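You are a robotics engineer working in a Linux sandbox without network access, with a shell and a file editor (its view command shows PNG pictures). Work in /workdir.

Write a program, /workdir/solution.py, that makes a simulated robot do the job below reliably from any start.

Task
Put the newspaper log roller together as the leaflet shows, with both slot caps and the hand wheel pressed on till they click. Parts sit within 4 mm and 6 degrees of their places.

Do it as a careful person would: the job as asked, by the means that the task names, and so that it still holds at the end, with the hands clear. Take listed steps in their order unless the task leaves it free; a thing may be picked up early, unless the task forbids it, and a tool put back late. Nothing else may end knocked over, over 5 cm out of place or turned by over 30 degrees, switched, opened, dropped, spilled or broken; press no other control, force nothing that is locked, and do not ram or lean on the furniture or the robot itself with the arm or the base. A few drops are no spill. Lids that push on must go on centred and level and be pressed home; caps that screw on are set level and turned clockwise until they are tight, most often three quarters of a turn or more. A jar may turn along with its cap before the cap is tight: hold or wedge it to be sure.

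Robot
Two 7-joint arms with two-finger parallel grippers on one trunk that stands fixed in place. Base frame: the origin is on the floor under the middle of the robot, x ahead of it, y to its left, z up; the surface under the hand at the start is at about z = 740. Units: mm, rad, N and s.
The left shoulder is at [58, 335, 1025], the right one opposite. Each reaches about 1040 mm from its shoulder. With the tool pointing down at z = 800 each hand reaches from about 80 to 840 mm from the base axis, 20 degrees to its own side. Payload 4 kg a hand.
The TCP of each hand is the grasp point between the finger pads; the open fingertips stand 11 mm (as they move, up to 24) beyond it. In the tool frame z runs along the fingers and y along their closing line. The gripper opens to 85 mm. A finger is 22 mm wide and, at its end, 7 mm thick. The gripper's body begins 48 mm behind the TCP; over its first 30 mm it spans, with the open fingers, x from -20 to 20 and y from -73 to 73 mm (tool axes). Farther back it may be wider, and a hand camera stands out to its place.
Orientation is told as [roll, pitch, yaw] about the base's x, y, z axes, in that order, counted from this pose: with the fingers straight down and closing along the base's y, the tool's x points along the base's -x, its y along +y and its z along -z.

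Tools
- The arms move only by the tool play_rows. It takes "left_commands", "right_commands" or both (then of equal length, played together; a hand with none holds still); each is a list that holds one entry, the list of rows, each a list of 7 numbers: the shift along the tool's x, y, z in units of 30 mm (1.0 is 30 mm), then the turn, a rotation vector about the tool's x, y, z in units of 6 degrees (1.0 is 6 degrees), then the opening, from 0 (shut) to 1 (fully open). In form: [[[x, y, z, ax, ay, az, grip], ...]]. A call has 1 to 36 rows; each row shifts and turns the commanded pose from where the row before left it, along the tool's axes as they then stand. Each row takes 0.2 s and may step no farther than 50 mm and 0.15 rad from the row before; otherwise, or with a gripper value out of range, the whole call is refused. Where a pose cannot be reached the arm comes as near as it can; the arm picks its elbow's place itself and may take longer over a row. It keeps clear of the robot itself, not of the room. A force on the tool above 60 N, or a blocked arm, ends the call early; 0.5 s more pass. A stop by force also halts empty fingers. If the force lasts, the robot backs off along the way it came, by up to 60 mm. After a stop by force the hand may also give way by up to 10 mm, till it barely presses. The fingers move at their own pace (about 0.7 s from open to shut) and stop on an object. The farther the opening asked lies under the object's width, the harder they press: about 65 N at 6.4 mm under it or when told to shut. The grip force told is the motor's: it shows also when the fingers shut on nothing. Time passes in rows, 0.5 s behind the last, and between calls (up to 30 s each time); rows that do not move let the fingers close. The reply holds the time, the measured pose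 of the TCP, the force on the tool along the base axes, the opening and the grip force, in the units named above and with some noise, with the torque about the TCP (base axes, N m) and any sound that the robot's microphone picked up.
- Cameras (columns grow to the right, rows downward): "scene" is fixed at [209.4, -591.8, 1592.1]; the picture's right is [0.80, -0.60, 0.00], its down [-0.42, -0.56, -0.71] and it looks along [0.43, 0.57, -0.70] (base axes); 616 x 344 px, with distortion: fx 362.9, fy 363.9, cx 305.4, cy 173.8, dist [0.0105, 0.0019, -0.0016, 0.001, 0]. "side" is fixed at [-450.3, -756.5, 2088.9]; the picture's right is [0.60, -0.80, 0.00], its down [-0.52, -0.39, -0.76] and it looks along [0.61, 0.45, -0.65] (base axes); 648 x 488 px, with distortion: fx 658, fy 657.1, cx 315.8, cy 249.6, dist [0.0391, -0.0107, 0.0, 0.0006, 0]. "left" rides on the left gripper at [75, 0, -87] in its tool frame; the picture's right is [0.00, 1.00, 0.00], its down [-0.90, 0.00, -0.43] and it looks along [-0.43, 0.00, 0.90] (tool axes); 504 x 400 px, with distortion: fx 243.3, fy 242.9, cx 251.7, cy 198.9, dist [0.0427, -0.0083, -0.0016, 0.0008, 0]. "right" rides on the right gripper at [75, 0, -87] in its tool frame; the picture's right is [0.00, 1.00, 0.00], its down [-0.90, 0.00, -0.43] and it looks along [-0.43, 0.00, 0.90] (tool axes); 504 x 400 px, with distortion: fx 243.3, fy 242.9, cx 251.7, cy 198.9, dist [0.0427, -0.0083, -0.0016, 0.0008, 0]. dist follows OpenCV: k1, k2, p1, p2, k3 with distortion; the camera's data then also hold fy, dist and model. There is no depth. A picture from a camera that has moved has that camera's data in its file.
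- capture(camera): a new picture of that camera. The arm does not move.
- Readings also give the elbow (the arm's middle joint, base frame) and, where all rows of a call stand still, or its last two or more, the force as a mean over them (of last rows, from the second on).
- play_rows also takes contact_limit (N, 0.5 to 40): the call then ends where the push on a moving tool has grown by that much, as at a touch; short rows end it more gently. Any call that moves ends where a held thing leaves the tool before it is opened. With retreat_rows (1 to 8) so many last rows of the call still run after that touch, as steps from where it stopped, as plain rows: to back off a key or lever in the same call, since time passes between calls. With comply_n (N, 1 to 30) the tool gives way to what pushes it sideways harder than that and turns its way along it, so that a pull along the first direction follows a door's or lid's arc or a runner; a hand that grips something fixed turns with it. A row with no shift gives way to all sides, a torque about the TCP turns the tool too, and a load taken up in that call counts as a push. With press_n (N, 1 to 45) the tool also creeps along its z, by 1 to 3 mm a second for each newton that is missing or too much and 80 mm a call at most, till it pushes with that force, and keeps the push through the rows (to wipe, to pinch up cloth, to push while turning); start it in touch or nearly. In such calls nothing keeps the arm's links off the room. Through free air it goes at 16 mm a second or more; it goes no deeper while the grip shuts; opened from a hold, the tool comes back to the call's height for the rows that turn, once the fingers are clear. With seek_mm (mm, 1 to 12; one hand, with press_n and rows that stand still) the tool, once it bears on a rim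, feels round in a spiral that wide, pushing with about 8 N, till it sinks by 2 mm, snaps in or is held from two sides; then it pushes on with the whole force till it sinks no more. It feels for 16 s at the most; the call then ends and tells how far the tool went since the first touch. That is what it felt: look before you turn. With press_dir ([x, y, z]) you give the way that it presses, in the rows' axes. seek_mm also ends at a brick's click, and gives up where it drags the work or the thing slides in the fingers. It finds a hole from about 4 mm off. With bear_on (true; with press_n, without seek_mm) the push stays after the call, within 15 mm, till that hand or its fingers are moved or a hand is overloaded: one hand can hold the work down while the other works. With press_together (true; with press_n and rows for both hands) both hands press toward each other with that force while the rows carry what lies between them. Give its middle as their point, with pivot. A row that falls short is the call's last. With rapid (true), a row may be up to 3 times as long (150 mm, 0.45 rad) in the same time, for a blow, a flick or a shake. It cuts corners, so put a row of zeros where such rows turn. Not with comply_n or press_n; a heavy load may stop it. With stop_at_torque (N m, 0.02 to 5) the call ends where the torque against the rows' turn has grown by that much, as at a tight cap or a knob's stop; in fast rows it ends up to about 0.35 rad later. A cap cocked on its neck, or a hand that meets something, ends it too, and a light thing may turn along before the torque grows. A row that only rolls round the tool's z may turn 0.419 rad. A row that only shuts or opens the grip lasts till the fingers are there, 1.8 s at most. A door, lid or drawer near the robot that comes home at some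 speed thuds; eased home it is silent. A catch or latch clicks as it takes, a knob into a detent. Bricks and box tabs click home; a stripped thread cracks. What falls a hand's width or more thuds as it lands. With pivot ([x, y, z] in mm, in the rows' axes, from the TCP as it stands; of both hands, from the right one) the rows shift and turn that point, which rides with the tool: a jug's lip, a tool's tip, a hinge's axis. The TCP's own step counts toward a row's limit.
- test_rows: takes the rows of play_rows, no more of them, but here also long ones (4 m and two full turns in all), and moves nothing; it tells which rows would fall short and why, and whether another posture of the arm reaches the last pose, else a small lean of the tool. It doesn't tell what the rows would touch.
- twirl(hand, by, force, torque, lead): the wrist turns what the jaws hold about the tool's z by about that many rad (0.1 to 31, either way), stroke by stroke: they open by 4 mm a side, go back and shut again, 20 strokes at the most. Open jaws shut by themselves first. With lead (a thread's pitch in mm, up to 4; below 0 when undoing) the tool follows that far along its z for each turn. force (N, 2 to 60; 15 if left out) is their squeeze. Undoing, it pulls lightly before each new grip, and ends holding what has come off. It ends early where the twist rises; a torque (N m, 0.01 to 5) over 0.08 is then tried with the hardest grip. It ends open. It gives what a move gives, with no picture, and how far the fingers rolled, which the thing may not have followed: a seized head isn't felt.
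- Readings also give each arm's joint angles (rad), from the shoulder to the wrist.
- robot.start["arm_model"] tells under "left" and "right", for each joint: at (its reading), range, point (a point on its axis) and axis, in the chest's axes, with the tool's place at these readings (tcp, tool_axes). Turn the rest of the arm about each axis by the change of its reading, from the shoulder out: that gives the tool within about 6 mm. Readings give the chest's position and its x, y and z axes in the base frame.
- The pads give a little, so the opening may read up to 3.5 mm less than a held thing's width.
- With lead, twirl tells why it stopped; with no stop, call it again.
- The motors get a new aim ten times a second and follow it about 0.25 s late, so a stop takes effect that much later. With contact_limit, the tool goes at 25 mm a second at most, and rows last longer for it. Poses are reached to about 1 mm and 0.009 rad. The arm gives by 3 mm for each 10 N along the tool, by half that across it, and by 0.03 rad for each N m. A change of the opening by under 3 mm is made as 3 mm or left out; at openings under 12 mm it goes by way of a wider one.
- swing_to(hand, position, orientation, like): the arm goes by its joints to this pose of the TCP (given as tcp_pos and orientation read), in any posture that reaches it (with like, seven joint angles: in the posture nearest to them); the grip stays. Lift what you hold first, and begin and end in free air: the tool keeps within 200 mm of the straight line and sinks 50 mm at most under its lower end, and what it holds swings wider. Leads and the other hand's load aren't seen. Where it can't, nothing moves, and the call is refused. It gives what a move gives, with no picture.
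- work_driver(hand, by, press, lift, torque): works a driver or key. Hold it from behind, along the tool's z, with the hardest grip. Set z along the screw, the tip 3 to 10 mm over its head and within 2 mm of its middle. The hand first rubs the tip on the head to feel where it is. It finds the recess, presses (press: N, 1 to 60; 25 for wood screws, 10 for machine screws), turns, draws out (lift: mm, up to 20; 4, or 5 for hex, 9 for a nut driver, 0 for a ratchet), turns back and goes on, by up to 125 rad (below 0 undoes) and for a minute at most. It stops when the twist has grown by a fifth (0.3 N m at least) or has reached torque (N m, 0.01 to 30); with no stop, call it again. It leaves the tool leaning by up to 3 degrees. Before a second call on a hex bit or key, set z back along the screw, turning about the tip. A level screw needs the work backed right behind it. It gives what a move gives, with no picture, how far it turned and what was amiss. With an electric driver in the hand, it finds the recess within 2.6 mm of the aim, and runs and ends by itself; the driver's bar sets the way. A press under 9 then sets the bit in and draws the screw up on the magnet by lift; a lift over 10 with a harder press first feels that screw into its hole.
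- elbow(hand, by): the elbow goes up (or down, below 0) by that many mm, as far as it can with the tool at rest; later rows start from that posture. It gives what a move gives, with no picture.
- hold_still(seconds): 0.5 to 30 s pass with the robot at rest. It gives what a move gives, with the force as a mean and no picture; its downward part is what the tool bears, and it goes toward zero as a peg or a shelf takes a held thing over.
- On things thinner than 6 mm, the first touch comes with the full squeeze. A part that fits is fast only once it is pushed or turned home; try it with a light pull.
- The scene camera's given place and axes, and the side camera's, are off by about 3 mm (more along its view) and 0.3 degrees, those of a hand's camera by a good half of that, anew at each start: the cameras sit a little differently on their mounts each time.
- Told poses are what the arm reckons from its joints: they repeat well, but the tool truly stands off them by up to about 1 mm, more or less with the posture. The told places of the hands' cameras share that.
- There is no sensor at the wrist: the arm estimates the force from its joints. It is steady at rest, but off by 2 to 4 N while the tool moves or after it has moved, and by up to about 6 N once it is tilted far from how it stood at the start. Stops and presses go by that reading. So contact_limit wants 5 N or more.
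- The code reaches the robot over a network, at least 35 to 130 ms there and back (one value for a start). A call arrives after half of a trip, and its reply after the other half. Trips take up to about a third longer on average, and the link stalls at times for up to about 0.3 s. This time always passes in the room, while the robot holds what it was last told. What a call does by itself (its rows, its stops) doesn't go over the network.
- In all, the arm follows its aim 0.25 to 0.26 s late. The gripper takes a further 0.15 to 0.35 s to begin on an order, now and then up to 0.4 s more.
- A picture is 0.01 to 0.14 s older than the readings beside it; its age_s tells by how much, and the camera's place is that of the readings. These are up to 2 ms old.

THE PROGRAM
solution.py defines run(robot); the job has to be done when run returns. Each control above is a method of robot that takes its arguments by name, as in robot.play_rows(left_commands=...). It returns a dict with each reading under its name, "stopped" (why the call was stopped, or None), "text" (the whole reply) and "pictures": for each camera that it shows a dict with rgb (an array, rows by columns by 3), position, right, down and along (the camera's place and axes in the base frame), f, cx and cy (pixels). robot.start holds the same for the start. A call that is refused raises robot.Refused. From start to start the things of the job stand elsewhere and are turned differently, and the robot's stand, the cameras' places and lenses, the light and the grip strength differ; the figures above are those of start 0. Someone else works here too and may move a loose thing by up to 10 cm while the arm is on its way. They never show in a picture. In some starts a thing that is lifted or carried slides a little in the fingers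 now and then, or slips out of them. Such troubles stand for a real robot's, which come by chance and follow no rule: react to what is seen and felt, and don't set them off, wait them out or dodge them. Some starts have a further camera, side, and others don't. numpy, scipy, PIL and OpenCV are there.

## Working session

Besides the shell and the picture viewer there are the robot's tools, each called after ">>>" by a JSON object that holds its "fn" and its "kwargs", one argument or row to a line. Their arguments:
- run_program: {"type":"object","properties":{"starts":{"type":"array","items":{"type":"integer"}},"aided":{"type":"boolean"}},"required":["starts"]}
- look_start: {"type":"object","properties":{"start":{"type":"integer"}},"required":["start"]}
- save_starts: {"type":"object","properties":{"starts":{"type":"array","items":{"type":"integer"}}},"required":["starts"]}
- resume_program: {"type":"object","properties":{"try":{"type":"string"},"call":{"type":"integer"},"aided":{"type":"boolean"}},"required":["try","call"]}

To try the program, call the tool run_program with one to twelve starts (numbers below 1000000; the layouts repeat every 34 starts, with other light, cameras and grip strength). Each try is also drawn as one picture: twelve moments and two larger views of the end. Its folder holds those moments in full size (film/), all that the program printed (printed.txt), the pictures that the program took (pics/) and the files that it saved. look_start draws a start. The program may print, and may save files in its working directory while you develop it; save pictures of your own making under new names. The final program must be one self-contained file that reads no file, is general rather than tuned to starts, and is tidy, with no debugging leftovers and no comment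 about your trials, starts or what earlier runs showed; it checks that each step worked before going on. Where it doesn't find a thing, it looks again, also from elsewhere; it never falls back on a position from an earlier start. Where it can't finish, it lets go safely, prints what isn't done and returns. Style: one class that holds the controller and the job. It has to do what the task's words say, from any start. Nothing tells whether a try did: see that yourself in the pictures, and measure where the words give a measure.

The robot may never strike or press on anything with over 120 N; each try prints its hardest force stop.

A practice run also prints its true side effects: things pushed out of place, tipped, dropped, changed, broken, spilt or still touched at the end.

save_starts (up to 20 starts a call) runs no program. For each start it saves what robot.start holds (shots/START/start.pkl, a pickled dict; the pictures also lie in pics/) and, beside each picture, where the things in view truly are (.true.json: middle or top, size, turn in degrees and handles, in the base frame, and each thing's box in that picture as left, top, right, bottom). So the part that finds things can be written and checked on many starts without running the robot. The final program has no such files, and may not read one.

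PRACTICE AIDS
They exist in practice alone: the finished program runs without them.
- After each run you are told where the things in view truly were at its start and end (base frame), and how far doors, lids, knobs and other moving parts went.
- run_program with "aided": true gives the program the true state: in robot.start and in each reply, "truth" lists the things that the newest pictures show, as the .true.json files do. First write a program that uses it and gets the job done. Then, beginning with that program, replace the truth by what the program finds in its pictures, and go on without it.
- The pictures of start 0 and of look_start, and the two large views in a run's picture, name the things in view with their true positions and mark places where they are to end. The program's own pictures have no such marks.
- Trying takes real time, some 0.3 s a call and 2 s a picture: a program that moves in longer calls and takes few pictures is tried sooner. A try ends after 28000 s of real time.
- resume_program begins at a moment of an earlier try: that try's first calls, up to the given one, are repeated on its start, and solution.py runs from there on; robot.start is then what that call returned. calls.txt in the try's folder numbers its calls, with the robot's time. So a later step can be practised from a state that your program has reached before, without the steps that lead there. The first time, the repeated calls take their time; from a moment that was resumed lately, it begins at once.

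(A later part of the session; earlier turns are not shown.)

```bash
cd /workdir; sed -n 1,420p src/e_job.py
```

```text
# The controller and the job

# Where each hand's camera looks over the table: its place, its yaw and its outward tilt in degrees.
SURVEY = dict(right=[(600, -280, 1150, 180, 12), (770, -300, 1150, 180, 15), (690, -60, 1180, 180, 40),
                     (650, 0, 1150, 180, 12), (650, -20, 1040, 250, 12)],
              left=[(560, 430, 1150, 180, 12), (770, 430, 1150, 180, 18), (740, 170, 1150, 180, 28),
                    (570, 110, 1150, 180, 12), (650, 100, 1040, 110, 12)])
SURVEY_SHIFTS = [(0, 0, 0), (-40, 40, -40), (30, -50, 30)]
# Where the camera looks at the trough from, in the machine's axes, and its outward tilt in degrees.
TROUGH_VIEWS = [(-60, 0, 310, 20), (75, 0, 270, 0)]
# Where a part is aimed across its way in, one attempt after the other.
ATTEMPTS = [(0, 0), (0, 0), (2.5, 0), (-2.5, 0), (0, 2.5), (0, -2.5)]


class Assembler:
    """Drives the two arms, keeps a model of the table, and works through the leaflet."""

    def __init__(self, robot):
        self.robot, self.state = robot, robot.start
        self.shoulders = {hand: np.array([58, side * 335, 1025.0]) for hand, side in zip(HANDS, (1, -1))}
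        self.aims = {hand: self.tool(hand) for hand in HANDS}
        self.openings = dict.fromkeys(HANDS, OPEN)
        self.mounts = dict.fromkeys(HANDS, SAME)
        self.survey_shifts = cycle(SURVEY_SHIFTS)
        self.grasps = {step.kind.name: [grasps(step.kind, hold) for hold in step.kind.grips] for step in STEPS}
        self.machine, self.scenery, self.loose = [], [], []
        self.fallen = {}
        self.hand = self.held = None
        self.clicked, self.trough_seated = False, True

    # Moving

    def tool(self, hand=None):
        hand = hand or self.hand
        T = pose(self.state[f'{hand}_tcp_pos'])
        T[:3, :3] = Rotation.from_euler('xyz', self.state[f'{hand}_orientation']).as_matrix()
        return T @ DOWN

    def reading(self, name):
        return self.state[f'{self.hand}_{name}']

    def play(self, changes, **options):
        """Plays these changes of the tool's pose as rows; returns why they were stopped, if they were."""
        rows = [[*(T[:3, 3] / 30).tolist(), *(turn_of(T) / np.radians(6)).tolist(), self.openings[self.hand] / OPEN]
                for T in changes]
        for batch in batches(rows, 36):
            self.state = self.robot.play_rows(**{f'{self.hand}_commands': [batch]}, **options)
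            self.clicked |= any(word in str(self.state.get('heard')) for word in ('snap', 'click'))
            if self.state['stopped']:
                break
        return self.state['stopped']

    def move(self, *targets, step=40, **options):
        """Moves the tool through these poses; returns why it was stopped, if it was."""
        start = self.aims[self.hand]
        poses = [start, *path(self.shoulders[self.hand], [start, *targets], step)]
        stopped = self.play([inv(a) @ b for a, b in zip(poses, poses[1:])], **options)
        self.aims[self.hand] = self.tool() if stopped else targets[-1]
        return stopped

    def go(self, *targets, **options):
        """Moves through free air, and makes sure that the hand has arrived with its load."""
        distance = apart(self.aims[self.hand], targets[-1])[0]
        stopped = self.move(*targets, **options)
        miss = apart(self.tool(), targets[-1])[0]
        if distance > 40 or miss > 1.5:
            self.aims[self.hand] = self.tool()
        self.check_load()
        if stopped or miss > 20:
            raise RuntimeError(f'the {self.hand} hand did not arrive ({stopped})')

    def jaws(self, opening):
        self.openings[self.hand] = min(opening, OPEN)
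        self.play([SAME, SAME])

    def holding(self):
        return abs(self.reading('grip_width') - self.held.hold.width) < 4 and self.reading('grip_force') > 8

    def check_load(self):
        if self.held and not self.holding():
            raise RuntimeError(f'the {self.held.kind.name} has left the fingers')

    def things(self, but=None):
        loose = [part for part in self.loose if part is not but]
        return self.machine + self.scenery + loose + rests_of(loose)

    def travel(self, target):
        """Goes to this pose, or as far above it as clears everything. A load is carried low."""
        shoulder, start, things = self.shoulders[self.hand], self.aims[self.hand], self.things()
        points = hand_points(round(self.reading('grip_width')))
        route, level = [start, *path(shoulder, [start, target], 25)], max(start[2, 3], target[2, 3])
        if self.held:
            load = carry(self.held.in_hand, self.held.shape.points[::3])
            route = route_for(shoulder, start, target, load[::4], things)
            points, level = np.vstack([points, load]), min(start[2, 3], target[2, 3])

        def at(T, height):
            return within_reach(shoulder, shifted(T, UP * (height - T[2, 3])))

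        def clear_height(T, lowest):
            for height in np.arange(lowest, TABLE + 600, 10):
                if reaches(shoulder, tool := at(T, height)) and clearance(points, [tool], things) > 24:
                    return height
            return lowest

        levels = [start[2, 3], *[level] * (len(route) - 2), target[2, 3]]
        heights = np.array([clear_height(T, lowest) for T, lowest in zip(route, levels)])
        if self.held:
            heights[-1] = levels[-1]
        rows_apart = np.abs(np.subtract.outer(*[np.arange(len(route))] * 2))
        smooth = (heights - (25 if self.held else 0) * np.maximum(rows_apart - 1, 0)).max(1)
        self.go(*(at(T, height) for T, height in zip(route, smooth)), at(target, heights[-1]))
        if not self.held and abs(self.reading('joint angles')[2]) > 0.6:
            self.state = self.robot.elbow(hand=self.hand, by=100)
            self.aims[self.hand] = self.tool()

    def unwind(self):
        """Turns both wrists away from the ends of their travel."""
        for self.hand, side in (('right', 1), ('left', -1)):
            self.play([pose(turn=UP * side * self.reading('joint angles')[6] / 16)] * 8)
            self.aims[self.hand] = self.tool()

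    def park(self):
        """Moves the hand out of the way, and brings an arm that has turned a joint round into its usual posture."""
        side = 1 if self.hand == 'left' else -1
        place, yaw, usual = [400, side * 580, 1060], -side * 2.6, [-side * 0.6, 0.3, 0, 1.5, 0, 1.4, 0]
        with suppress(RuntimeError):
            self.travel(hand_pose(*place, yaw))
        if np.abs(np.subtract(self.reading('joint angles'), usual)).max() > 1.2 and self.tool()[2, 3] > TABLE + 200:
            with suppress(self.robot.Refused):
                self.state = self.robot.swing_to(hand=self.hand, position=place, orientation=[0, 0, yaw], like=usual)
            self.aims[self.hand] = self.tool()
        if norm(self.tool()[:3, 3] - place) > 100:
            raise RuntimeError(f'the {self.hand} hand is stuck')

    def use(self, hand):
        """Makes this hand the working one, after the other has gone out of the way."""
        if self.hand not in (None, hand):
            self.park()
        self.hand = hand

    # Looking

    def look(self):
        picture = self.robot.capture(camera=self.hand)['pictures'][self.hand]
        return view_of(picture, self.hand, self.tool(), self.reading('grip_width'), self.mounts[self.hand])

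    def close_up(self, spot, yaw, distance, aside):
        self.travel(within_reach(self.shoulders[self.hand], hand_pose(*spot, yaw)) @ pose((aside, 0, -distance)))
        return self.look()

    def look_round(self, part, twists):
        """Close views of a part, with the wrist twisted by each of these angles."""
        middle, radius = carry(part.T, part.shape.centre), part.shape.radius
        yaw = arm_state(self.shoulders[self.hand], pose(middle) @ DOWN)[1]
        return [self.close_up(middle, yaw + twist, 60 + radius, max(100 - radius, 30)) for twist in twists]

    def look_from(self, place, yaw, tilt):
        """A view with the camera at this place, turned by yaw and tilted outward by so many degrees."""
        T = turned(2, yaw) @ turned(1, tilt) @ DOWN
        T = within_reach(self.shoulders[self.hand], shifted(T, place - carry(T, CAMERA)))
        (self.travel if self.machine else self.go)(T)
        return self.look()

    def survey(self):
        """Pictures of the whole table from both hands, each time from other places."""
        views, shift = [], next(self.survey_shifts)
        for hand in ('right', 'left'):
            self.use(hand)
            views += [self.look_from(np.add(place, shift), yaw, tilt) for *place, yaw, tilt in SURVEY[hand]]
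        return views

    def take_stock(self):
        """Finds the base, the leaflet's stand and the parts, and calibrates the cameras."""
        self.unwind()
        for _ in SURVEY_SHIFTS:
            views = self.survey()
            if not self.machine and (base := find(BASE, views, [])):
                self.mounts = calibrate(views, base)
                self.machine = [base]
            if self.machine and (leaflet := find(LEAFLET, views, self.machine, least=FAINT)):
                self.scenery = [leaflet]
                break
        if not self.machine:
            raise RuntimeError('the base is not to be seen')
        self.account_for_parts(views)

    def account_for_parts(self, views):
        """Finds the parts in these views, and looks again as long as one is missing: it might be in the way."""
        self.find_parts(views)
        for _ in SURVEY_SHIFTS[1:]:
            if len(self.machine) + len(self.loose) <= len(STEPS):
                self.find_parts(self.survey())

    def find_parts(self, views):
        """Makes sure of the parts that are not yet on the machine, and looks for those that are missing."""
        self.loose = list(filter(None, [seen_again(part, views, self.things(but=part)) for part in self.loose]))
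        wanted = [step.kind for step in STEPS[len(self.machine) - 1:]]
        for kind in (TROUGH, CHEEK, WHEEL, ROLLER, SPINDLE, BOARD, CAP):
            for _ in range(sum(k is kind for k in wanted) - sum(part.kind is kind for part in self.loose)):
                hints = [thing_at(kind, roller.T @ pose((x, 0, -5)) @ twin, kind.lies[0]) for roller in self.loose
                         if kind is SPINDLE and roller.kind is ROLLER for x in (-56, 56) for twin in HALF_TURN]
                found = None if kind.name in self.fallen else find(kind, views, self.things(), hints)
                self.loose += filter(None, [found or self.find_fallen(kind, views)])
        print('found', [(t.kind.name[-5:], t.T[:3, 3].round().tolist(), t.way and [w is t.way for w in t.kind.lies].index(True), round(float(t.score), 2)) for t in self.loose]) #dbg

    def find_fallen(self, kind, views):
        """Finds a part that may lie anyhow, and looks at it closely from four sides."""
        things = self.things()
        part = search(kind, views, things, [thing_at(kind, T, way) for T, way in self.fallen.get(kind.name, [])])
        if part is None:
            return None
        self.use(min(HANDS, key=lambda hand: norm(carry(part.T, kind.shape.centre) - self.shoulders[hand])))
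        self.loose.append(part)
        close = self.look_round(part, (-2.3, -0.8, 0.8, 2.3))
        self.loose.pop()
        for found in (search(kind, close, things, [thing_at(kind, part.T, part.way)]), part):
            if found and found.score > LIKELY:
                return right_way_up(at_rest(found, close, things), close, things)
        return None

    def remeasure(self, part, views):
        """Measures a loose part afresh; tells whether a plan made for it still holds.

        The height of a part that leans on something shows only together with the earlier views of it.
        """
        seen = seen_again(part, part.views + views, self.things(but=part))
        if seen is None or evidence(seen, views[-1:], self.things(but=part) + rests_of([seen])).score < FAINT:
            raise RuntimeError(f'the {part.kind.name} is no longer where it was')
        print('   seen', round(seen.score, 2), round(evidence(seen, views[-1:], self.things(but=part) + rests_of([seen])).score, 2), np.round(mismatch(part.kind, seen.T, part.T), 1), end='') #dbg
        off, part.T = apart(seen.T, part.T), seen.T
        return np.less(off, 8).all()

    def measure_load(self):
        """Measures the held part in the fingers; returns the shift of the machine that this picture shows."""
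        view, held, others = self.look(), self.held, self.scenery + self.loose
        seen = in_fingers(view, held, others, 16 * held.doubtful)
        if seen.score < SURE and held.kind is not WHEEL and (swung := in_fingers(view, held, others, 48)).score > PLAIN:
            seen, held.gripped, held.doubtful = swung, [inv(self.tool()) @ swung.T], True
        held.in_hand = inv(self.tool()) @ seen.T
        base = as_seen(view, self.machine, others + [seen])[0].T
        slide = held.in_hand @ inv(held.gripped[0]) #dbg
        print('\n   load', slide[:3, 3].round(1), np.degrees(turn_of(slide)).round(1), round(evidence(seen, [view], others).score, 2), 'drift', (base - self.machine[0].T)[:3, 3].round(1), end='') #dbg
        return base @ inv(self.machine[0].T)

    def sits_right(self, goal, others, yaw):
        """Looks whether the part lies where it belongs."""
        view = self.close_up(goal.T[:3, 3], yaw, 90, 18)
        *_, seen = machine = as_seen(view, self.machine + [thing_at(goal.kind, goal.T)], others)
        wanted = seen.T
        locate([(view, seen)], freedom([seen], None, 1.5, 1.5), machine + others)
        print('   sits', np.round(mismatch(seen.kind, seen.T, wanted), 1), (seen.T - wanted)[:3, 3].round(1), round(evidence(seen, [view], machine + others).score, 2), round(evidence(seen, [view], machine + others).seen, 2)) #dbg
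        return in_place(seen, wanted) and evidence(seen, [view], machine + others).score > PLAIN

    def accept(self, part, goal, yaw):
        """Counts a loose part as fitted if it has clicked or is seen to sit right; tells whether it is."""
        loose = [thing for thing in self.loose if thing is not part]
        if good := self.clicked if goal.click else self.sits_right(goal, self.scenery + loose, yaw):
            self.machine, self.loose = self.machine + [thing_at(goal.kind, goal.T)], loose
        return good

    # Picking and placing

    def plan_for(self, parts, goal, openings):
        options = [plan for part in parts for plan in plans(self.shoulders, self.grasps[part.kind.name], part, goal)]
        return easiest(options, self.things(), openings)

    def stopovers(self, part):
        """The ways to set a part down on a free spot of the table that both it and the machine are near to."""
        spots = box(range(380, 640, 20), range(-500, 520, 20), (TABLE + 4,))
        room = np.minimum(gap(walls_of(self.things(but=part)), spots) - part.shape.radius, 90)
        spot = spots[np.argmax(room - norm(spots - part.T[:3, 3], axis=1) / 8)] - UP * 4
        ways = [way for way in part.kind.lies if not way.rest] + [ASLANT] * (part.kind is BOARD)
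        for way, yaw in product(ways, range(0, 360, 30)):
            yield goal_for(part.kind, pose(spot) @ turned(2, yaw) @ way.T, depth=10, lie=way)

    def choose(self, goal, anew):
        """The easiest plan that brings a part to this goal, or to a stopover if it has to be gripped anew.

        A board that lies on the trough makes a stopover too: once it is fitted, the trough cannot be reseated.
        """
        parts = [part for part in self.loose if part.kind is goal.kind]
        if not parts:
            raise RuntimeError(f'the {goal.kind.name} is not to be seen')
        if goal.kind.name in self.fallen:
            parts = [part for part in parts if part.way is not goal.kind.lies[0]][:1] or parts
        if goal.kind is BOARD and gap(walls_of(self.machine[1:2]), carry(parts[0].T, BOARD.shape.points)).min() < 10:
            anew = True
        options, openings = [], {}
        if not anew and (plan := self.plan_for(parts, goal, openings)):
            return plan
        for stopover in self.stopovers(parts[0]):
            if first := self.plan_for(parts[:1], stopover, openings):
                second = self.plan_for([settled(goal.kind, stopover.T)], goal, openings)
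                options.append((first.cost + (second.cost if second else 50 + apart(stopover.lie.T, SAME)[1]), first))
        if not options:
            self.nudge(parts[0])
            raise RuntimeError(f'there was no way to take the {goal.kind.name} up')
        return min(options, key=lambda option: option[0])[1]

    def stroke(self, ways):
        """Pushes with the shut fingertips in the best of these ways for each hand; returns the shift, if any."""
        options = [(*way, hand) for hand in HANDS for way in ways(self.shoulders[hand])]
        if not options:
            return None
        _, tool, shift, hand = max(options, key=lambda option: option[0])
        print('   stroke', hand, tool[:3, 3].round(), tool[:3, 2].round(2), shift.round(1)) #dbg
        self.use(hand)
        self.travel(shifted(tool, UP * 50))
        self.jaws(0)
        self.move(shifted(tool, UP * 20), tool, step=5, contact_limit=8)
        print('   down', (self.tool() - tool)[:3, 3].round(1), self.reading('wrist_force'), bool(self.state['stopped'])) #dbg
        self.move(shifted(self.aims[hand], shift), step=5, contact_limit=15)
        print('   across', (self.tool() - tool)[:3, 3].round(1), self.reading('wrist_force'), bool(self.state['stopped'])) #dbg
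        self.move(shifted(self.aims[hand], -3 * shift / norm(shift)))
        self.draw_off()
        return shift

    def nudge(self, part):
        """Pushes a part that the fingers cannot get round into the open, unless it lies in its holder."""
        if not rests_of([part]):
            shift = self.stroke(lambda shoulder: strokes(shoulder, part, self.things(but=part)))
            if shift is not None:
                self.fallen[part.kind.name] = [(shifted(part.T, shift), part.way)]

    def reseat_trough(self):
        """Makes sure that the trough is still in its rim, and pushes it back if a fallen part has knocked it out."""
        base, trough, *_ = self.machine
        things = [thing for thing in self.things() if thing is not trough]
        for pushes_left in reversed(range(5)):
            views = [self.look_from(carry(base.T, place), 180, tilt) for *place, tilt in TROUGH_VIEWS]
            seen = trough_as_seen(views, self.machine, self.scenery + self.loose)
            print('   trough', (seen.T - trough.T)[:3, 3].round(1), np.degrees(turn_of(inv(trough.T) @ seen.T)).round(1), round(seen.score, 2)) #dbg
            self.trough_seated = np.less(apart(seen.T, trough.T), (2.6, 3)).all()
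            if self.trough_seated or not pushes_left:
                return
            self.stroke(lambda shoulder: strokes_home(shoulder, seen, trough.T, things))

    def pick(self, plan, wary):
        """Takes the part up, if wary after a look from two more sides; False if it lies otherwise than planned for."""
        part = plan.part
        print('\n ', round(self.state['t']), part.kind.name, plan.hand, round(plan.cost, 1), plan.hold.width, plan.opening, plan.skewed[0][:3, 3].round(0), plan.skewed[0][:3, 2].round(2), 'skew', round(apart(plan.gripped[0], plan.gripped[-1])[1]), 'STOPOVER' * bool(plan.goal.lie)) #dbg
        self.use(plan.hand)
        views = self.look_round(part, (-1, 1)) if wary else []
        self.travel(shifted(part.T @ plan.take, UP * 70))
        self.jaws(plan.opening)
        views.append(self.look())
        if not self.remeasure(part, views):
            return False
        self.go(shifted(part.T @ plan.take, UP * 25), part.T @ plan.take, step=10, contact_limit=12)
        if not self.remeasure(part, views + [self.look()]):
            self.draw_off()
            return False
        self.go(part.T @ plan.take, step=5)
        self.jaws(plan.hold.shut)
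        self.loose = [thing for thing in self.loose if thing is not part]
        self.held = Data(kind=part.kind, shape=part.shape, hold=plan.hold, origin=self.aims[self.hand],
                         gripped=plan.gripped, in_hand=plan.gripped[0], doubtful=not part.way,
                         spots=[(part.T, part.way), *landings(plan.goal)])
        rests = rests_of([part])
        self.scenery += rests
        self.check_load()
        self.lift(straight=bool(rests))
        return True

    def lift(self, straight):
        """Raises the held part; a fallen one may first have to be drawn out from under the machine."""
        held, rises = self.held, [UP * 25]
        points = np.vstack([hand_points(held.hold.width), carry(held.in_hand, held.shape.points)])
        if not straight and (aside := way_out(held.origin, points, self.machine)).any():
            rises = [UP * 8, aside + UP * 8, aside + UP * 25]
            print('   aside', aside.round()) #dbg
        self.go(*(shifted(held.origin, rise) for rise in rises), step=9)

    def line_up(self, plan, offset):
        """Brings the held part before its goal, so far to the side; returns the tool's pose with the part at home."""
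        goal, drift, fingers = plan.goal, SAME, hand_points(plan.hold.width)
        before = -goal.way * (goal.depth + 7)
        waiting = before - goal.stand_off * goal.T[:3, 0]
        aside = offset[0] * goal.T[:3, 0] + offset[1] * np.cross(goal.T[:3, 0], goal.way)

        def home():
            tool = drift @ shifted(goal.T, aside) @ plan.twin @ inv(self.held.in_hand)
            halfway = shifted(tool, before / 2)
            if not reaches(plan.shoulder, halfway) or clearance(fingers, [halfway], self.things()) < -3:
                raise RuntimeError(f'the {goal.kind.name} has turned too far in the fingers')
            return tool

        self.travel(shifted(home(), waiting + UP * 25))
        drift = self.measure_load()
        for _ in range(3):
            self.go(shifted(home(), waiting), step=10, contact_limit=14)
            drift = self.measure_load()
            if np.less(apart(self.tool(), shifted(home(), waiting)), (1.5, 1)).all():
                break
        self.go(shifted(home(), before), step=10)
        return home()

    def beyond(self, home, way):
        return (self.tool() - home)[:3, 3] @ way

    def insert(self, goal, home):
        """Puts the held part in by feel: till it touches, under a light push, then searching. Tells whether it is in.

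        A cheek would turn between the pads in a search.
        """
        way = goal.way

        def inside():
            self.check_load()
            return goal.lie or -8 < -self.beyond(home, way) < goal.let_go + min((goal.depth - goal.let_go) / 2, 7)

        self.move(shifted(home, way * (-goal.let_go or 10)), step=3, contact_limit=8)
        print('\n   inserted', bool(self.state['stopped']), (self.tool() - home)[:3, 3].round(1), self.reading('wrist_force'), self.state.get('heard')) #dbg
        for rows, search in [(6, {})] + [(2, dict(seek_mm=4))] * (goal.kind is not CHEEK):
            if not inside():
                stopped = self.play([SAME] * rows, press_n=10, press_dir=(home[:3, :3].T @ way).tolist(), **search)
                self.aims[self.hand] = shifted(self.tool(), way * (0 if stopped else 5))
```

```bash
cd /workdir; sed -n 420,600p src/e_job.py
```

```text
                self.aims[self.hand] = shifted(self.tool(), way * (0 if stopped else 5))
                print('   sought' if search else '   pushed', (self.tool() - home)[:3, 3].round(1), self.reading('wrist_force'), self.state.get('heard'), (self.state['stopped'] or '')[30:70]) #dbg
        return inside()

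    def press(self, home, way, slack):
        """Pushes on step by step till it clicks, or till the force or the way beyond home has grown too great."""
        for _ in range(14):
            spent = self.beyond(home, way) > slack or way @ self.reading('wrist_force') < -48
            if self.clicked or spent or self.move(shifted(self.aims[self.hand], way * 4), step=2):
                break
            print('   pressed', round(self.beyond(home, way), 1), self.reading('wrist_force'), self.state.get('heard'), (self.state['stopped'] or '')[:50]) #dbg

    def draw_back(self, home, way):
        """Draws the gripped part back to its home: the cheeks have play in their sockets, and lean when pushed."""
        middle = max(self.beyond(home, way) - 4.5, 0)
        for _ in range(5):
            print('   beyond', round(self.beyond(home, way), 1), self.reading('wrist_force')) #dbg
            if (rest := self.beyond(home, way) - middle) < 0.7:
                break
            self.move(shifted(self.aims[self.hand], -way * np.clip(rest, 1.5, 3)), step=1.5)

    def true_up(self, goal, way, off):
        """Grips the part at this goal anew, which has been pushed about so far along the way, and draws it back."""
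        self.use(goal.plan.hand)
        self.travel(shifted(goal.home, UP * 70))
        self.jaws(goal.plan.hold.width + 16)
        self.go(shifted(goal.home, way * off + UP * 25), shifted(goal.home, way * off), step=10, contact_limit=12)
        self.jaws(goal.plan.hold.shut)
        self.draw_back(goal.home, way)
        self.release()

    def push_home(self, goal):
        """Presses a part that slides in the grip home with the shut fingertips, on the middle of its back."""
        shoulder, middle, way = self.shoulders[self.hand], goal.T[:3, 3], goal.way
        back = middle + way * ((carry(goal.T, np.vstack(goal.kind.shape.body)) - middle) @ way).min()
        tool = hand_pose(*back + UP * 25, stance(shoulder, goal.home)[3], *0.3 * np.cross(way, UP)[:2])
        tool = within_reach(shoulder, tool)
        tips = carry(tool, box((-9, 9), (-7, 7), (tip_reach(0),)))
        tool = shifted(tool, back - tips[tips @ way > (tips @ way).max() - 1.5].mean(0))
        self.jaws(0)
        self.travel(shifted(tool, UP * 60 - way * 15))
        self.go(shifted(tool, -way * 15), step=10, contact_limit=12)
        self.move(shifted(tool, way * 10), step=3, contact_limit=8)
        self.press(tool, way, 12)
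        self.move(shifted(tool, -way * 15), step=5)
        self.draw_off()
        if goal.kind is WHEEL and self.clicked:
            self.true_up(goal, way, 3.5)

    def place(self, plan):
        """Puts the held part in its place, lets go of it, and makes sure that it has clicked or sits right."""
        goal, way, self.clicked = plan.goal, plan.goal.way, False
        for offset in ATTEMPTS:
            home = self.line_up(plan, offset)
            goal.plan, goal.home = plan, home
            if self.insert(goal, home):
                break
            self.go(shifted(self.tool(), -way * (goal.depth + 12)), step=5)
            self.held.doubtful = True
        else:
            raise RuntimeError(f'the {goal.kind.name} does not go in')
        if goal.click:
            self.press(home, way, goal.click)
        if goal.click or goal.let_go:
            self.move(shifted(home, way * min(self.beyond(home, way), -goal.let_go or np.inf)), step=3)
        if goal.kind is WHEEL and self.clicked:
            self.draw_back(home, way)
        print('   eased', (self.tool() - home)[:3, 3].round(1), self.reading('wrist_force')) #dbg
        self.loose.append(part := settled(goal.kind, goal.T) if goal.lie else thing_at(goal.kind, goal.T))
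        self.release(plan.hold.width)
        if goal.click and not self.clicked:
            self.push_home(goal)
        if not (goal.lie or self.accept(part, goal, stance(plan.shoulder, home)[3])):
            self.loose.pop()
            self.fallen[goal.kind.name] = landings(goal)
            raise RuntimeError(f'the {goal.kind.name} does not sit right')

    def draw_off(self):
        """Lifts the hand clear of what lies between its fingers, and opens them wide."""
        for rise, step in ((25, 9), (45, 40)):
            if self.aims[self.hand][2, 3] < TABLE + 250:
                self.go(within_reach(self.shoulders[self.hand], shifted(self.aims[self.hand], UP * rise)), step=step)
        self.jaws(OPEN)

    def release(self, width=0):
        self.jaws(max(self.reading('grip_width'), width) + 5)
        self.held = None
        self.draw_off()

    def set_down(self):
        """Puts the held part back where it lay, or on a free spot of the table if it would not go back there easily."""
        held, shoulder, spots = self.held, self.shoulders[self.hand], [self.held.spots[0][0]]
        if held.kind is CHEEK or not held.spots[0][1]:
            spots = [goal.T for goal in self.stopovers(thing_at(held.kind, self.tool() @ held.in_hand))]
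        tools = np.array([T @ np.array(held.kind.twins) @ inv(held.in_hand) for T in spots])
        efforts = effort(shoulder, held.hold.width, tools, UP * 25)
        best = np.unravel_index(efforts.argmin(), efforts.shape)
        tool = tools[best] if np.isfinite(efforts[best]) else held.origin
        held.spots.append((spots[best[0]], None))
        self.travel(shifted(tool, UP * 35))
        self.move(shifted(tool, UP * 15), shifted(tool, UP * -5), step=4, contact_limit=8)

    def let_go(self):
        """Frees the hand, and notes where its part may be found."""
        if self.held:
            self.fallen[self.held.kind.name] = self.held.spots
            if self.holding():
                self.set_down()
        self.release()

    def recover(self, goal):
        """Lets go and looks where everything is now. A part may have dropped right into its place."""
        self.let_go()
        self.park()
        self.account_for_parts(self.survey())
        for part in self.loose:
            if part.kind is goal.kind and in_place(part, goal.T, 20):
                self.accept(part, goal, np.pi / 2 if self.hand == 'left' else -np.pi / 2)

    def bring(self, plan, wary):
        """Carries a plan out; False if the part lies otherwise than planned for."""
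        if plan.goal.kind is BOARD and not plan.goal.lie:
            self.reseat_trough()
        if taken := self.pick(plan, wary):
            self.place(plan)
        return taken

    def fit_part(self, goal):
        """Brings a part to its place, and starts afresh from a new look whenever something goes wrong."""
        done, lost, setbacks, self.clicked = len(self.machine), False, 0, False
        for attempt in range(24):
            try:
                if lost:
                    self.recover(goal)
                    lost, setbacks = False, setbacks + 1
                elif self.bring(self.choose(goal, anew=setbacks % 5 == 4), wary=setbacks > 1):
                    setbacks = 0
                else:
                    lost = attempt % 4 == 3
            except (RuntimeError, self.robot.Refused) as trouble:
                print(f'{trouble}; looking again')
                print(' TROUBLE', self.state['t'], self.state['stopped'], self.state.get('heard'), self.reading('grip_width'), len(self.robot.log)) #dbg
                lost = True
            if len(self.machine) > done:
                return
        raise RuntimeError(f'the {goal.kind.name} could not be fitted')

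    def stand_down(self):
        """Leaves both hands empty and clear of everything."""
        try:
            self.let_go()
            self.park()
        except (RuntimeError, self.robot.Refused):
            self.jaws(OPEN)
            self.move(shifted(self.tool(), UP * 100), contact_limit=20)

    def run(self):
        try:
            self.take_stock()
            base = self.machine[0].T
            goals = [Data(**{**vars(step), 'T': base @ step.T, 'way': base[:3, :3] @ step.way}) for step in STEPS]
            for goal in goals:
                self.fit_part(goal)
            *_, right_cap, left_cap, _, wheel = goals
            for cap in (right_cap, left_cap):
                self.true_up(cap, wheel.way, 0)
            print('The log roller is put together.' if self.trough_seated else 'Not done: reseating the water trough.')
        except Exception as trouble:
            import traceback; print(' ' + traceback.format_exc()) #dbg
            left = [f'fitting the {step.kind.name}' for step in STEPS[max(len(self.machine) - 1, 0):]]
            print(f'Stopped: {trouble}. Not done: {", ".join(left or ["setting the cheeks upright"])}.')
        self.let_go() #dbg
        for x, y, yaw, tilt in ((-60, 0, 180, 20), (-20, -100, 180, 15), (-20, 100, 180, 15), (0, -150, 270, 5)): #dbg
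            self.look_from(self.machine[0].T[:3, 3] + (x, y, 310), yaw, tilt) #dbg
        self.stand_down()


def run(robot):
    Assembler(robot).run()
```

```bash
cd /workdir; cat src/d_reach.py; cat dev/tail.py; cat dev/build.py
```

```text
# Reaching and holding

DOWN = np.diag([-1.0, 1.0, -1.0, 1.0])
UPPER_ARM, FOREARM, WRIST = 420.7, 314.4, 309.5
OPEN = 85
SKEWS = np.array(sorted(range(-24, 25, 4), key=abs))
SKEW_TURNS = [np.array([turned(axis, skew) for skew in SKEWS]) for axis in (0, 1)]


def hand_pose(x, y, z, yaw, lean_x=0, lean_y=0):
    """The tool's pose: fingers down, turned by yaw, then leaned about the base's x and y."""
    return pose((x, y, z), (lean_x, lean_y, 0)) @ pose(turn=(0, 0, yaw)) @ DOWN


def arm_state(shoulder, tools):
    """For tool poses: the way from shoulder to wrist, the yaw that suits the wrist best, and the twist from it."""
    arm = tools[..., :3, 3] - WRIST * tools[..., :3, 2] - shoulder
    easy = np.arctan2(arm[..., 1], arm[..., 0]) + np.pi
    yaw = np.arctan2(-tools[..., 1, 0] - tools[..., 0, 1], tools[..., 1, 1] - tools[..., 0, 0])
    return arm, easy, (yaw - easy + np.pi) % (2 * np.pi) - np.pi


def stance(shoulder, T):
    """The arguments of hand_pose() for this pose, with the yaw that the wrist can reach."""
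    _, easy, twist = arm_state(shoulder, T)
    lean = np.cross(T[:3, 2], UP)
    lean *= np.arctan2(norm(lean), -T[2, 2]) / (norm(lean) + 1e-12)
    return np.r_[T[:3, 3], easy + twist, lean[:2]]


def corner(a, b, opposite):
    """The angle between two sides of a triangle."""
    return np.arccos(np.clip((a * a + b * b - opposite * opposite) / (2 * a * b), -1, 1))


def strain(shoulder, tools, most_twist=2.6):
    """How awkward these tool poses are for the arm; infinite where it cannot take them in its usual posture."""
    arm, _, twist = arm_state(shoulder, tools)
    stretch, level = norm(arm, axis=-1), norm(arm[..., :2], axis=-1)
    rise = np.arctan2(arm[..., 2], level)
    upper, fore = rise + corner(UPPER_ARM, stretch, FOREARM), rise - corner(FOREARM, stretch, UPPER_ARM)
    outward = (arm[..., :2] * tools[..., :2, 2]).sum(-1) / level
    onward = np.cos(fore) * outward + np.sin(fore) * tools[..., 2, 2]
    inward = np.sin(fore) * outward - np.cos(fore) * tools[..., 2, 2]
    lean = np.arccos(np.clip(-tools[..., 2, 2], -1, 1))
    possible = ((stretch > 290) & (stretch < 726) & (upper < 1.42) & (inward > 0.15) & (onward > -0.39)
                & (lean < 1.15) & (np.abs(twist) < most_twist))
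    return np.where(possible, (lean / 0.45) ** 2 + (twist / 2.2) ** 4 + np.maximum(stretch - 690, 0) / 50, np.inf)


def reaches(shoulder, T):
    return np.isfinite(strain(shoulder, T, np.pi))


def within_reach(shoulder, T):
    """This pose, leaned outward or inward as far as the arm needs it; unchanged if no lean helps."""
    axis = np.cross(T[:3, 3] - shoulder, UP)
    leans = np.outer(sorted(0.04 * np.arange(-15, 28), key=abs), axis / norm(axis))
    leaned = np.tile(T, (len(leans), 1, 1))
    leaned[:, :3, :3] = Rotation.from_rotvec(leans).as_matrix() @ T[:3, :3]
    return leaned[reaches(shoulder, leaned).argmax()]


def path(shoulder, poses, step, turn=0.14):
    """The poses, at most so far apart, on the way from the first of these through all others."""
    stances = [stance(shoulder, T) for T in poses]
    for a, b in zip(stances, stances[1:]):
        count = int(max(norm((b - a)[:3]) / step, (abs(b[3] - a[3]) + norm((b - a)[4:])) / turn)) + 1
        yield from (hand_pose(*(a + (b - a) * k / count)) for k in range(1, count + 1))


def clearance(points, tools, things):
    """How near these points of the hand come to the things and the table, in any of these tool poses."""
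    least = np.inf
    for tool in tools:
        placed = carry(tool, points)
        least = min(least, placed[:, 2].min() - TABLE)
        for thing in things:
            local = carry(inv(thing.T), placed)
            near = norm(local - thing.shape.centre, axis=1) < thing.shape.radius + 30
            if near.any():
                least = min(least, gap(thing.shape.walls, local[near]).min())
    return least


def route_for(shoulder, start, target, load, things):
    """That way to the target, straight or from one of its sides, on which the load passes the fewest tall things."""
    hazards = [(walls_of([thing]), corners[:, 2].min(), corners[:, 2].max() - TABLE)
               for thing in things for corners in [carry(thing.T, np.vstack(thing.shape.solids))]]

    def risk(route):
        shadows = np.vstack([carry(T, load) for T in route]) * (1, 1, 0)
        rooms = [(top, gap(walls, shadows + UP * (foot + 4)).reshape(len(route), -1).min(1))
                 for walls, foot, top in hazards]
        near = [(2 + top / 15) * np.clip(1 - room / 50, 0, 1) for top, room in rooms]
        awkward = [1 if reaches(shoulder, within_reach(shoulder, T)) else 30 for T in route if not reaches(shoulder, T)]
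        return len(route) + np.max(near, axis=0).sum() + sum(awkward)

    sides = [shifted(target, carry(turned(2, yaw), (distance, 0, 0)))
             for yaw, distance in product(range(0, 360, 45), (110, 190))]
    detours = [[], *([side] for side in sides), *([shifted(start, (side - start)[:3, 3]), side] for side in sides)]
    return min(([start, *path(shoulder, [start, *detour, target], 25)] for detour in detours), key=risk)


def way_out(start, points, things):
    """The least level shift after which these points of a hand and its load can rise freely; none if none helps."""
    for distance, yaw in [(0, 0), *product((12, 24, 36, 48), range(0, 360, 45))]:
        aside = carry(turned(2, yaw), (distance, 0, 0))
        shifts = [aside + UP * height for height in range(8, 140, 8)] + [aside / 2 + UP * 8]
        if all(clearance(points, [shifted(start, shift)], things) > min(distance, 2) - 1 for shift in shifts):
            return aside
    return np.zeros(3)


def before_push(shoulder, tool, part, spot, shift, things):
    """The pose in this attitude from which the shut fingertips push a part along a line through a spot; or None."""
    fingers, walls = hand_points(0), walls_of([part])
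    tips = carry(tool, fingers[fingers[:, 2] > 0])
    into = spot - tips[tips[:, 2] < tips[:, 2].min() + 1.5].mean(0)
    behind = next(place for place in into - np.outer(np.arange(600) / 2, shift / norm(shift))
                  if gap(walls, tips + place).min() > 2)
    poses = np.array([shifted(tool, behind + step) for step in (UP * 50, UP * 20, 0, shift / 2, shift)])
    return poses[2] if reaches(shoulder, poses[1:]).all() and clearance(fingers, poses, things) > 1 else None


def strokes(shoulder, part, things):
    """The ways to push a part into the open, each as a merit, a first pose and a shift."""
    outline, walls = carry(part.T, part.shape.points), walls_of(things)
    middle, height = carry(part.T, part.shape.centre), outline[:, 2].max() - TABLE
    easy = arm_state(shoulder, pose(middle) @ DOWN)[1]
    for heading, twist, share in product(range(0, 360, 30), (0, -1.6, 1.6), (0.5, 0.75, 0.88)):
        shift = carry(turned(2, heading), (55, 0, 0))
        rooms = [gap(walls, outline + shift * k / 4).min() for k in range(5)]
        tool = within_reach(shoulder, hand_pose(*(middle - shift), easy + twist))
        tool = before_push(shoulder, tool, part, (*middle[:2], TABLE + share * height), shift, things)
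        if tool is not None and min(rooms) > min(rooms[0], 10) - 1:
            yield min(rooms[-1], 40) - norm(middle + shift - shoulder) / 5 - 20 * share, tool, shift


def strokes_home(shoulder, trough, home, things):
    """The ways to push the trough across into its rim, nearer to the end that is farther off; as in strokes()."""
    ends = box((0,), (-60, 60), (-14,))
    off = (carry(inv(home) @ trough.T, ends) - ends)[:, 0]
    shift = -home[:3, 0] * np.sign(off.sum()) * (np.abs(off).mean() + 2)
    spot = carry(trough.T, (np.sign(off.sum()) * 26, np.average(ends[:, 1], weights=np.abs(off)), 10.5))
    for aside, away in product(np.arange(-6, 7) / 20, (0.06, 0, -0.03, -0.06, -0.3)):
        tool = before_push(shoulder, hand_pose(*spot, np.pi, aside, away), trough, spot, shift, things)
        if tool is not None:
            yield clearance(hand_points(0), [shifted(tool, shift)], things) - 5 * abs(aside), tool, shift


def grasps(kind, hold):
    """The tool's poses in a part's axes for this way to hold it, square and askew, each with a cost.

    A grasp is watched if the hand's camera sees the part's end.
    """
    across, outline = np.eye(3)[hold.axis], np.vstack(kind.shape.body[:1] if kind is SPINDLE else kind.shape.body)
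    poses, costs, watched = [], [], []
    for point, (rank, bite), side, angle in product(hold.points, enumerate(hold.bites), (1, -1), range(0, 360, 6)):
        z = turned(hold.axis, angle)[:3, :3] @ np.roll(across, 1)
        T = pose(z * (bite - tip_reach(hold.width)))
        T[:3, :3] = np.column_stack([np.cross(side * across, z), side * across, z])
        poses.append(shifted(SKEW_TURNS[hold.axis != 1] @ T, point))
        costs.append(rank + abs(point[1]) / 30 + (hold is not kind.grips[0]))
        corners = carry(inv(poses[-1][0]), outline) - CAMERA
        watched.append((corners[:, 0] < 0.16 * corners[:, 2]).all())
    return Data(hold=hold, T=np.array(poses), cost=np.array(costs), watched=np.array(watched))


def effort(shoulder, width, tools, shift):
    """The strain of gripping in these poses and of moving on by the shift; infinite where the table is in the way."""
    result = np.maximum(strain(shoulder, tools), strain(shoulder, shifted(tools, shift)))
    points = hand_points(width)
    possible = tools[np.isfinite(result)]
    lowest = (possible[:, 2, :3] @ points[ConvexHull(points).vertices].T).min(1) + possible[:, 2, 3]
    result[np.isfinite(result)] += np.where(lowest > TABLE + 1.5, 0, np.inf)
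    return result


def plans(shoulders, ways, part, goal):
    """The grasps with which an arm reaches both the part and its goal, each with its easiest poses at both ends.

    A part that is not in a holder may be taken with the pads a little askew; it mostly rights itself between them.
    """
    twins = np.array(part.kind.twins)
    count = 1 if part.way and part.way.rest else len(SKEWS)
    skew_costs = (SKEWS[:count] / 5) ** 2
    for way, hand in product(ways, HANDS):
        for batch in batches(np.flatnonzero(way.watched | bool(goal.lie)), 100):
            shoulder, width = shoulders[hand], way.hold.width
            ends = effort(shoulder, width, goal.T @ twins @ way.T[batch, :1], -goal.way * (goal.depth + 7))
            batch, ends = (values[np.isfinite(ends.min(1))] for values in (batch, ends))
            starts = effort(shoulder, width, part.T @ twins[:, None] @ way.T[batch, None, :count], UP * 25) + skew_costs
            for k, start, end in zip(batch, starts, ends):
                if np.isfinite(least := way.cost[k] + start.min() + end.min() + apart(part.T, goal.T)[0] / 100):
                    yield Data(hand=hand, shoulder=shoulder, part=part, goal=goal, hold=way.hold, skewed=way.T[k],
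                               cost=least, starts=start - start.min(), ends=end - end.min())


def completed(plan, things, openings):
    """Gives the plan its easiest poses in which the hand touches nothing else; None if there are none.

    For each pose that was tried on the part, openings keeps how wide the fingers can be there.
    """
    width, goal, twins = plan.hold.width, plan.goal, plan.part.kind.twins
    others = [thing for thing in things if thing is not plan.part]
    rise = [UP * height for height in (0, 12, 30, 60)]

    def free(opening, tool, shifts, obstacles, margin):
        return all(clearance(hand_points(opening), [shifted(tool, shift)], obstacles) > margin for shift in shifts)

    def widest(tool):
        if tool.tobytes() not in openings:
            sizes = np.minimum(width + np.array([26, 18, 12]), OPEN).tolist() * free(width, tool, rise[:1], others, 1.5)
            openings[tool.tobytes()] = next((size for size in sizes if free(size, tool, rise, things, 2)), None)
        return openings[tool.tobytes()]

    def arrives(twin, grasp):
        tool = shifted(goal.T @ twin @ grasp, UP * goal.let_go)
        shifts = rise + [-goal.way * (goal.depth + 7)]
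        return reaches(plan.shoulder, tool) and free(width + 5, tool, shifts, others, 1.5)

    def cheapest(costs, count):
        order = np.column_stack(np.unravel_index(np.argsort(costs, axis=None)[:count], costs.shape))
        return [(costs[tuple(index)], *index) for index in order if costs[tuple(index)] < np.inf]

    for first, turn, skew in cheapest(plan.starts, 30):
        plan.take = twins[turn] @ plan.skewed[skew]
        if opening := widest(plan.part.T @ plan.take):
            options = plan.skewed[sorted({0, skew})]
            for second, turn in cheapest(plan.ends, 4):
                if all(arrives(twins[turn], grasp) for grasp in options):
                    plan.twin, plan.opening, plan.gripped = twins[turn], opening, list(inv(options))
                    plan.cost += first + second
                    return plan
            break
    return None


def easiest(options, things, openings):
    """The completed plan of the least cost among these, or None."""
    best = None
    for plan in sorted(options, key=lambda option: option.cost)[:2000]:
        if best and plan.cost >= best.cost:
            break
        if completed(plan, things, openings) and (best is None or plan.cost < best.cost):
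            best = plan
    return best


# ---- development recorder (not part of the final program)
import pickle as _pickle, time as _time, builtins as _b
_trace = open('trace.txt', 'w')
def print(*a, **k):
    _b.print(*a, **k, file=_trace, flush=True)
    if 'end' not in k and a and not str(a[0]).startswith(('\n ', ' ', 'found')): _b.print(*a)
class _Tape:
    def __init__(s, name): s.f, s.n = open(name, 'wb'), 0
    def append(s, x): _pickle.dump(x, s.f); s.f.flush(); s.n += 1
    def __len__(s): return s.n
class _Recorder:
    def __init__(s, robot):
        s._r = robot; s.start = robot.start; s.Refused = robot.Refused; s.log = _Tape('log.pkl'); s.log.append(('start', {}, robot.start))
    def __getattr__(s, name):
        def call(**kw):
            r = getattr(s._r, name)(**kw); s.log.append((name, kw, r)); return r
        return call

_snaps = _Tape('snap.pkl')
_look = Assembler.look
def _light(t):
    if t is None: return None
    d = dict(T=getattr(t, 'T', None))
    if t.kind.name != 'rest': d.update(kind=t.kind.name, way=None if getattr(t, 'way', None) is None else [w is t.way for w in t.kind.lies].index(True))
    else: d.update(rest=[k.name for k in (CHEEK, SPINDLE, ROLLER, WHEEL) if k.lies[0].rest is t.kind][0])
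    if hasattr(t, 'gripped'): d.update(gripped=t.gripped, in_hand=t.in_hand, hold=[g is t.hold for g in t.kind.grips].index(True))
    return d
def _hooked(self, *a, **k):
    import sys
    v = _look(self, *a, **k)
    _snaps.append(dict(call=len(self.robot.log) - 1, by=sys._getframe(1 + (sys._getframe(1).f_code.co_name == 'look_from')).f_code.co_name, hand=self.hand, mounts=dict(self.mounts), held=_light(self.held),
                       machine=[_light(t) for t in self.machine], scenery=[_light(t) for t in self.scenery], loose=[_light(t) for t in self.loose], fallen={k: [(T, None) for T, w in v] for k, v in self.fallen.items()}))
    return v
Assembler.look = _hooked
_travel = Assembler.travel
def _dropping(self, target):
    # practice only: lets a share of the loads fall on the way
    if not (self.held and _DROP) or getattr(self.held, 'tested', 0): return _travel(self, target)
    self.held.tested = 1
    if not hasattr(self, '_rng'): self._rng = np.random.default_rng(int(abs(self.robot.start['left_tcp_pos'][0] * 1000 + self.robot.start['right_tcp_pos'][1] * 10)) + _SEED); self._dropped = {}
    n = len(self.machine)
    if self._dropped.get(n) or self._rng.random() > _DROP.get(self.held.kind.name.split()[1], 0): return _travel(self, target)
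    self._dropped[n] = 1; play = self.play; width = self.held.hold.width
    def broken(changes, **k):
        at = int(self._rng.uniform(_DROP.get('late', 0), _DROP.get('early', 1)) * len(changes)); start = max(0, at - 8)
        if start: play(changes[:start])
        rows = [[*(T[:3, 3] / 30).tolist(), *(turn_of(T) / np.radians(6)).tolist(), (self.openings[self.hand] if i < at - 1 else width + 14) / OPEN] for i, T in list(enumerate(changes))[start:at + 5]]
        self.state = self.robot.play_rows(**{f'{self.hand}_commands': [rows]})
        print(' DROPPED', self.held.kind.name, at, len(changes), self.tool()[:3, 3].round()); return 'dropped'
    self.play = broken
    try: _travel(self, target)
    finally: del self.play
Assembler.travel = _dropping
_insert = Assembler.insert
def _hovering(self, goal, home):
    # practice only: lets a share of the loads fall just before they go in
    if not hasattr(self, '_rng2'): self._rng2 = np.random.default_rng(int(abs(self.robot.start['left_tcp_pos'][0] * 1000)) + _SEED); self._hover = {}
    n, rng = len(self.machine), self._rng2
    if not goal.lie and not self._hover.get(n) and rng.random() < _DROP.get('h' + goal.kind.name.split()[1], 0):
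        self.move(shifted(self.aims[self.hand], np.r_[rng.normal(0, 2.5, 2), rng.uniform(0, 20)]) @ turned(2, rng.normal(0, 2)), step=10)
        self.jaws(self.held.hold.width + 8); print(' DROPPED', goal.kind.name, 'hover'); self._hover[n] = 1; self.check_load()
    if not goal.lie: self._hover[n] = 1
    return _insert(self, goal, home)
Assembler.insert = _hovering
if 'askew' in _DROP:
    # practice only: leaves the trough on its rim
    _ins2, _acc = Assembler.insert, Assembler.accept
    def _askew(self, goal, home):
        if goal.kind is not TROUGH or goal.lie: return _ins2(self, goal, home)
        rng = np.random.default_rng(int(abs(self.robot.start['left_tcp_pos'][0] * 1000)) + _SEED)
        if rng.random() > _DROP['askew']: return _ins2(self, goal, home)
        off = pose((rng.choice([-1, 1]) * rng.uniform(3.5, 7), rng.normal(0, 1), 0)) @ turned(2, rng.normal(0, 1.5)); print('\n   ASKEW', off[:3, 3].round(1), np.degrees(turn_of(off)).round(1))
        T = goal.T @ off @ inv(goal.T) @ home
        self.move(shifted(T, UP * 12), shifted(T, UP * 5.5), step=3); self._askew = 1; return True
    def _accept(self, part, goal, yaw):
        if goal.kind is TROUGH and getattr(self, '_askew', 0):
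            self.machine, self.loose = self.machine + [thing_at(goal.kind, goal.T)], [t for t in self.loose if t is not part]; return True
        return _acc(self, part, goal, yaw)
    Assembler.insert, Assembler.accept = _askew, _accept
if 'nopress' in _DROP:
    _press = Assembler.press
    Assembler.press = lambda self, *a: None if self.held else _press(self, *a)
_run = run
def run(robot):
    global _rec
    _rec = rec = _Recorder(robot); t0 = _time.process_time()
    try: _run(rec)
    finally:
        import resource; print('cpu', round(_time.process_time() - t0, 1), 'calls', len(rec.log), 'pictures', len(_snaps), 'MB', resource.getrusage(0).ru_maxrss // 1024)
import sys,glob
s=''.join(open(f).read() for f in sorted(glob.glob('/workdir/src/*.py')))
if 'final' in sys.argv: s=''.join(l for l in s.splitlines(True) if '#dbg' not in l)
else:
    drop=next((a[5:] for a in sys.argv if a.startswith('drop=')),'{}'); seed=next((a[5:] for a in sys.argv if a.startswith('seed=')),'0')
    if drop[0]!='{': drop=str(dict.fromkeys('trough cheek spindle roller cap board wheel'.split(),float(drop)))
    s+=f'\n_DROP={drop}; _SEED={seed}\n'+open('/workdir/dev/tail.py').read()
open('/workdir/solution.py','w').write(s)
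```

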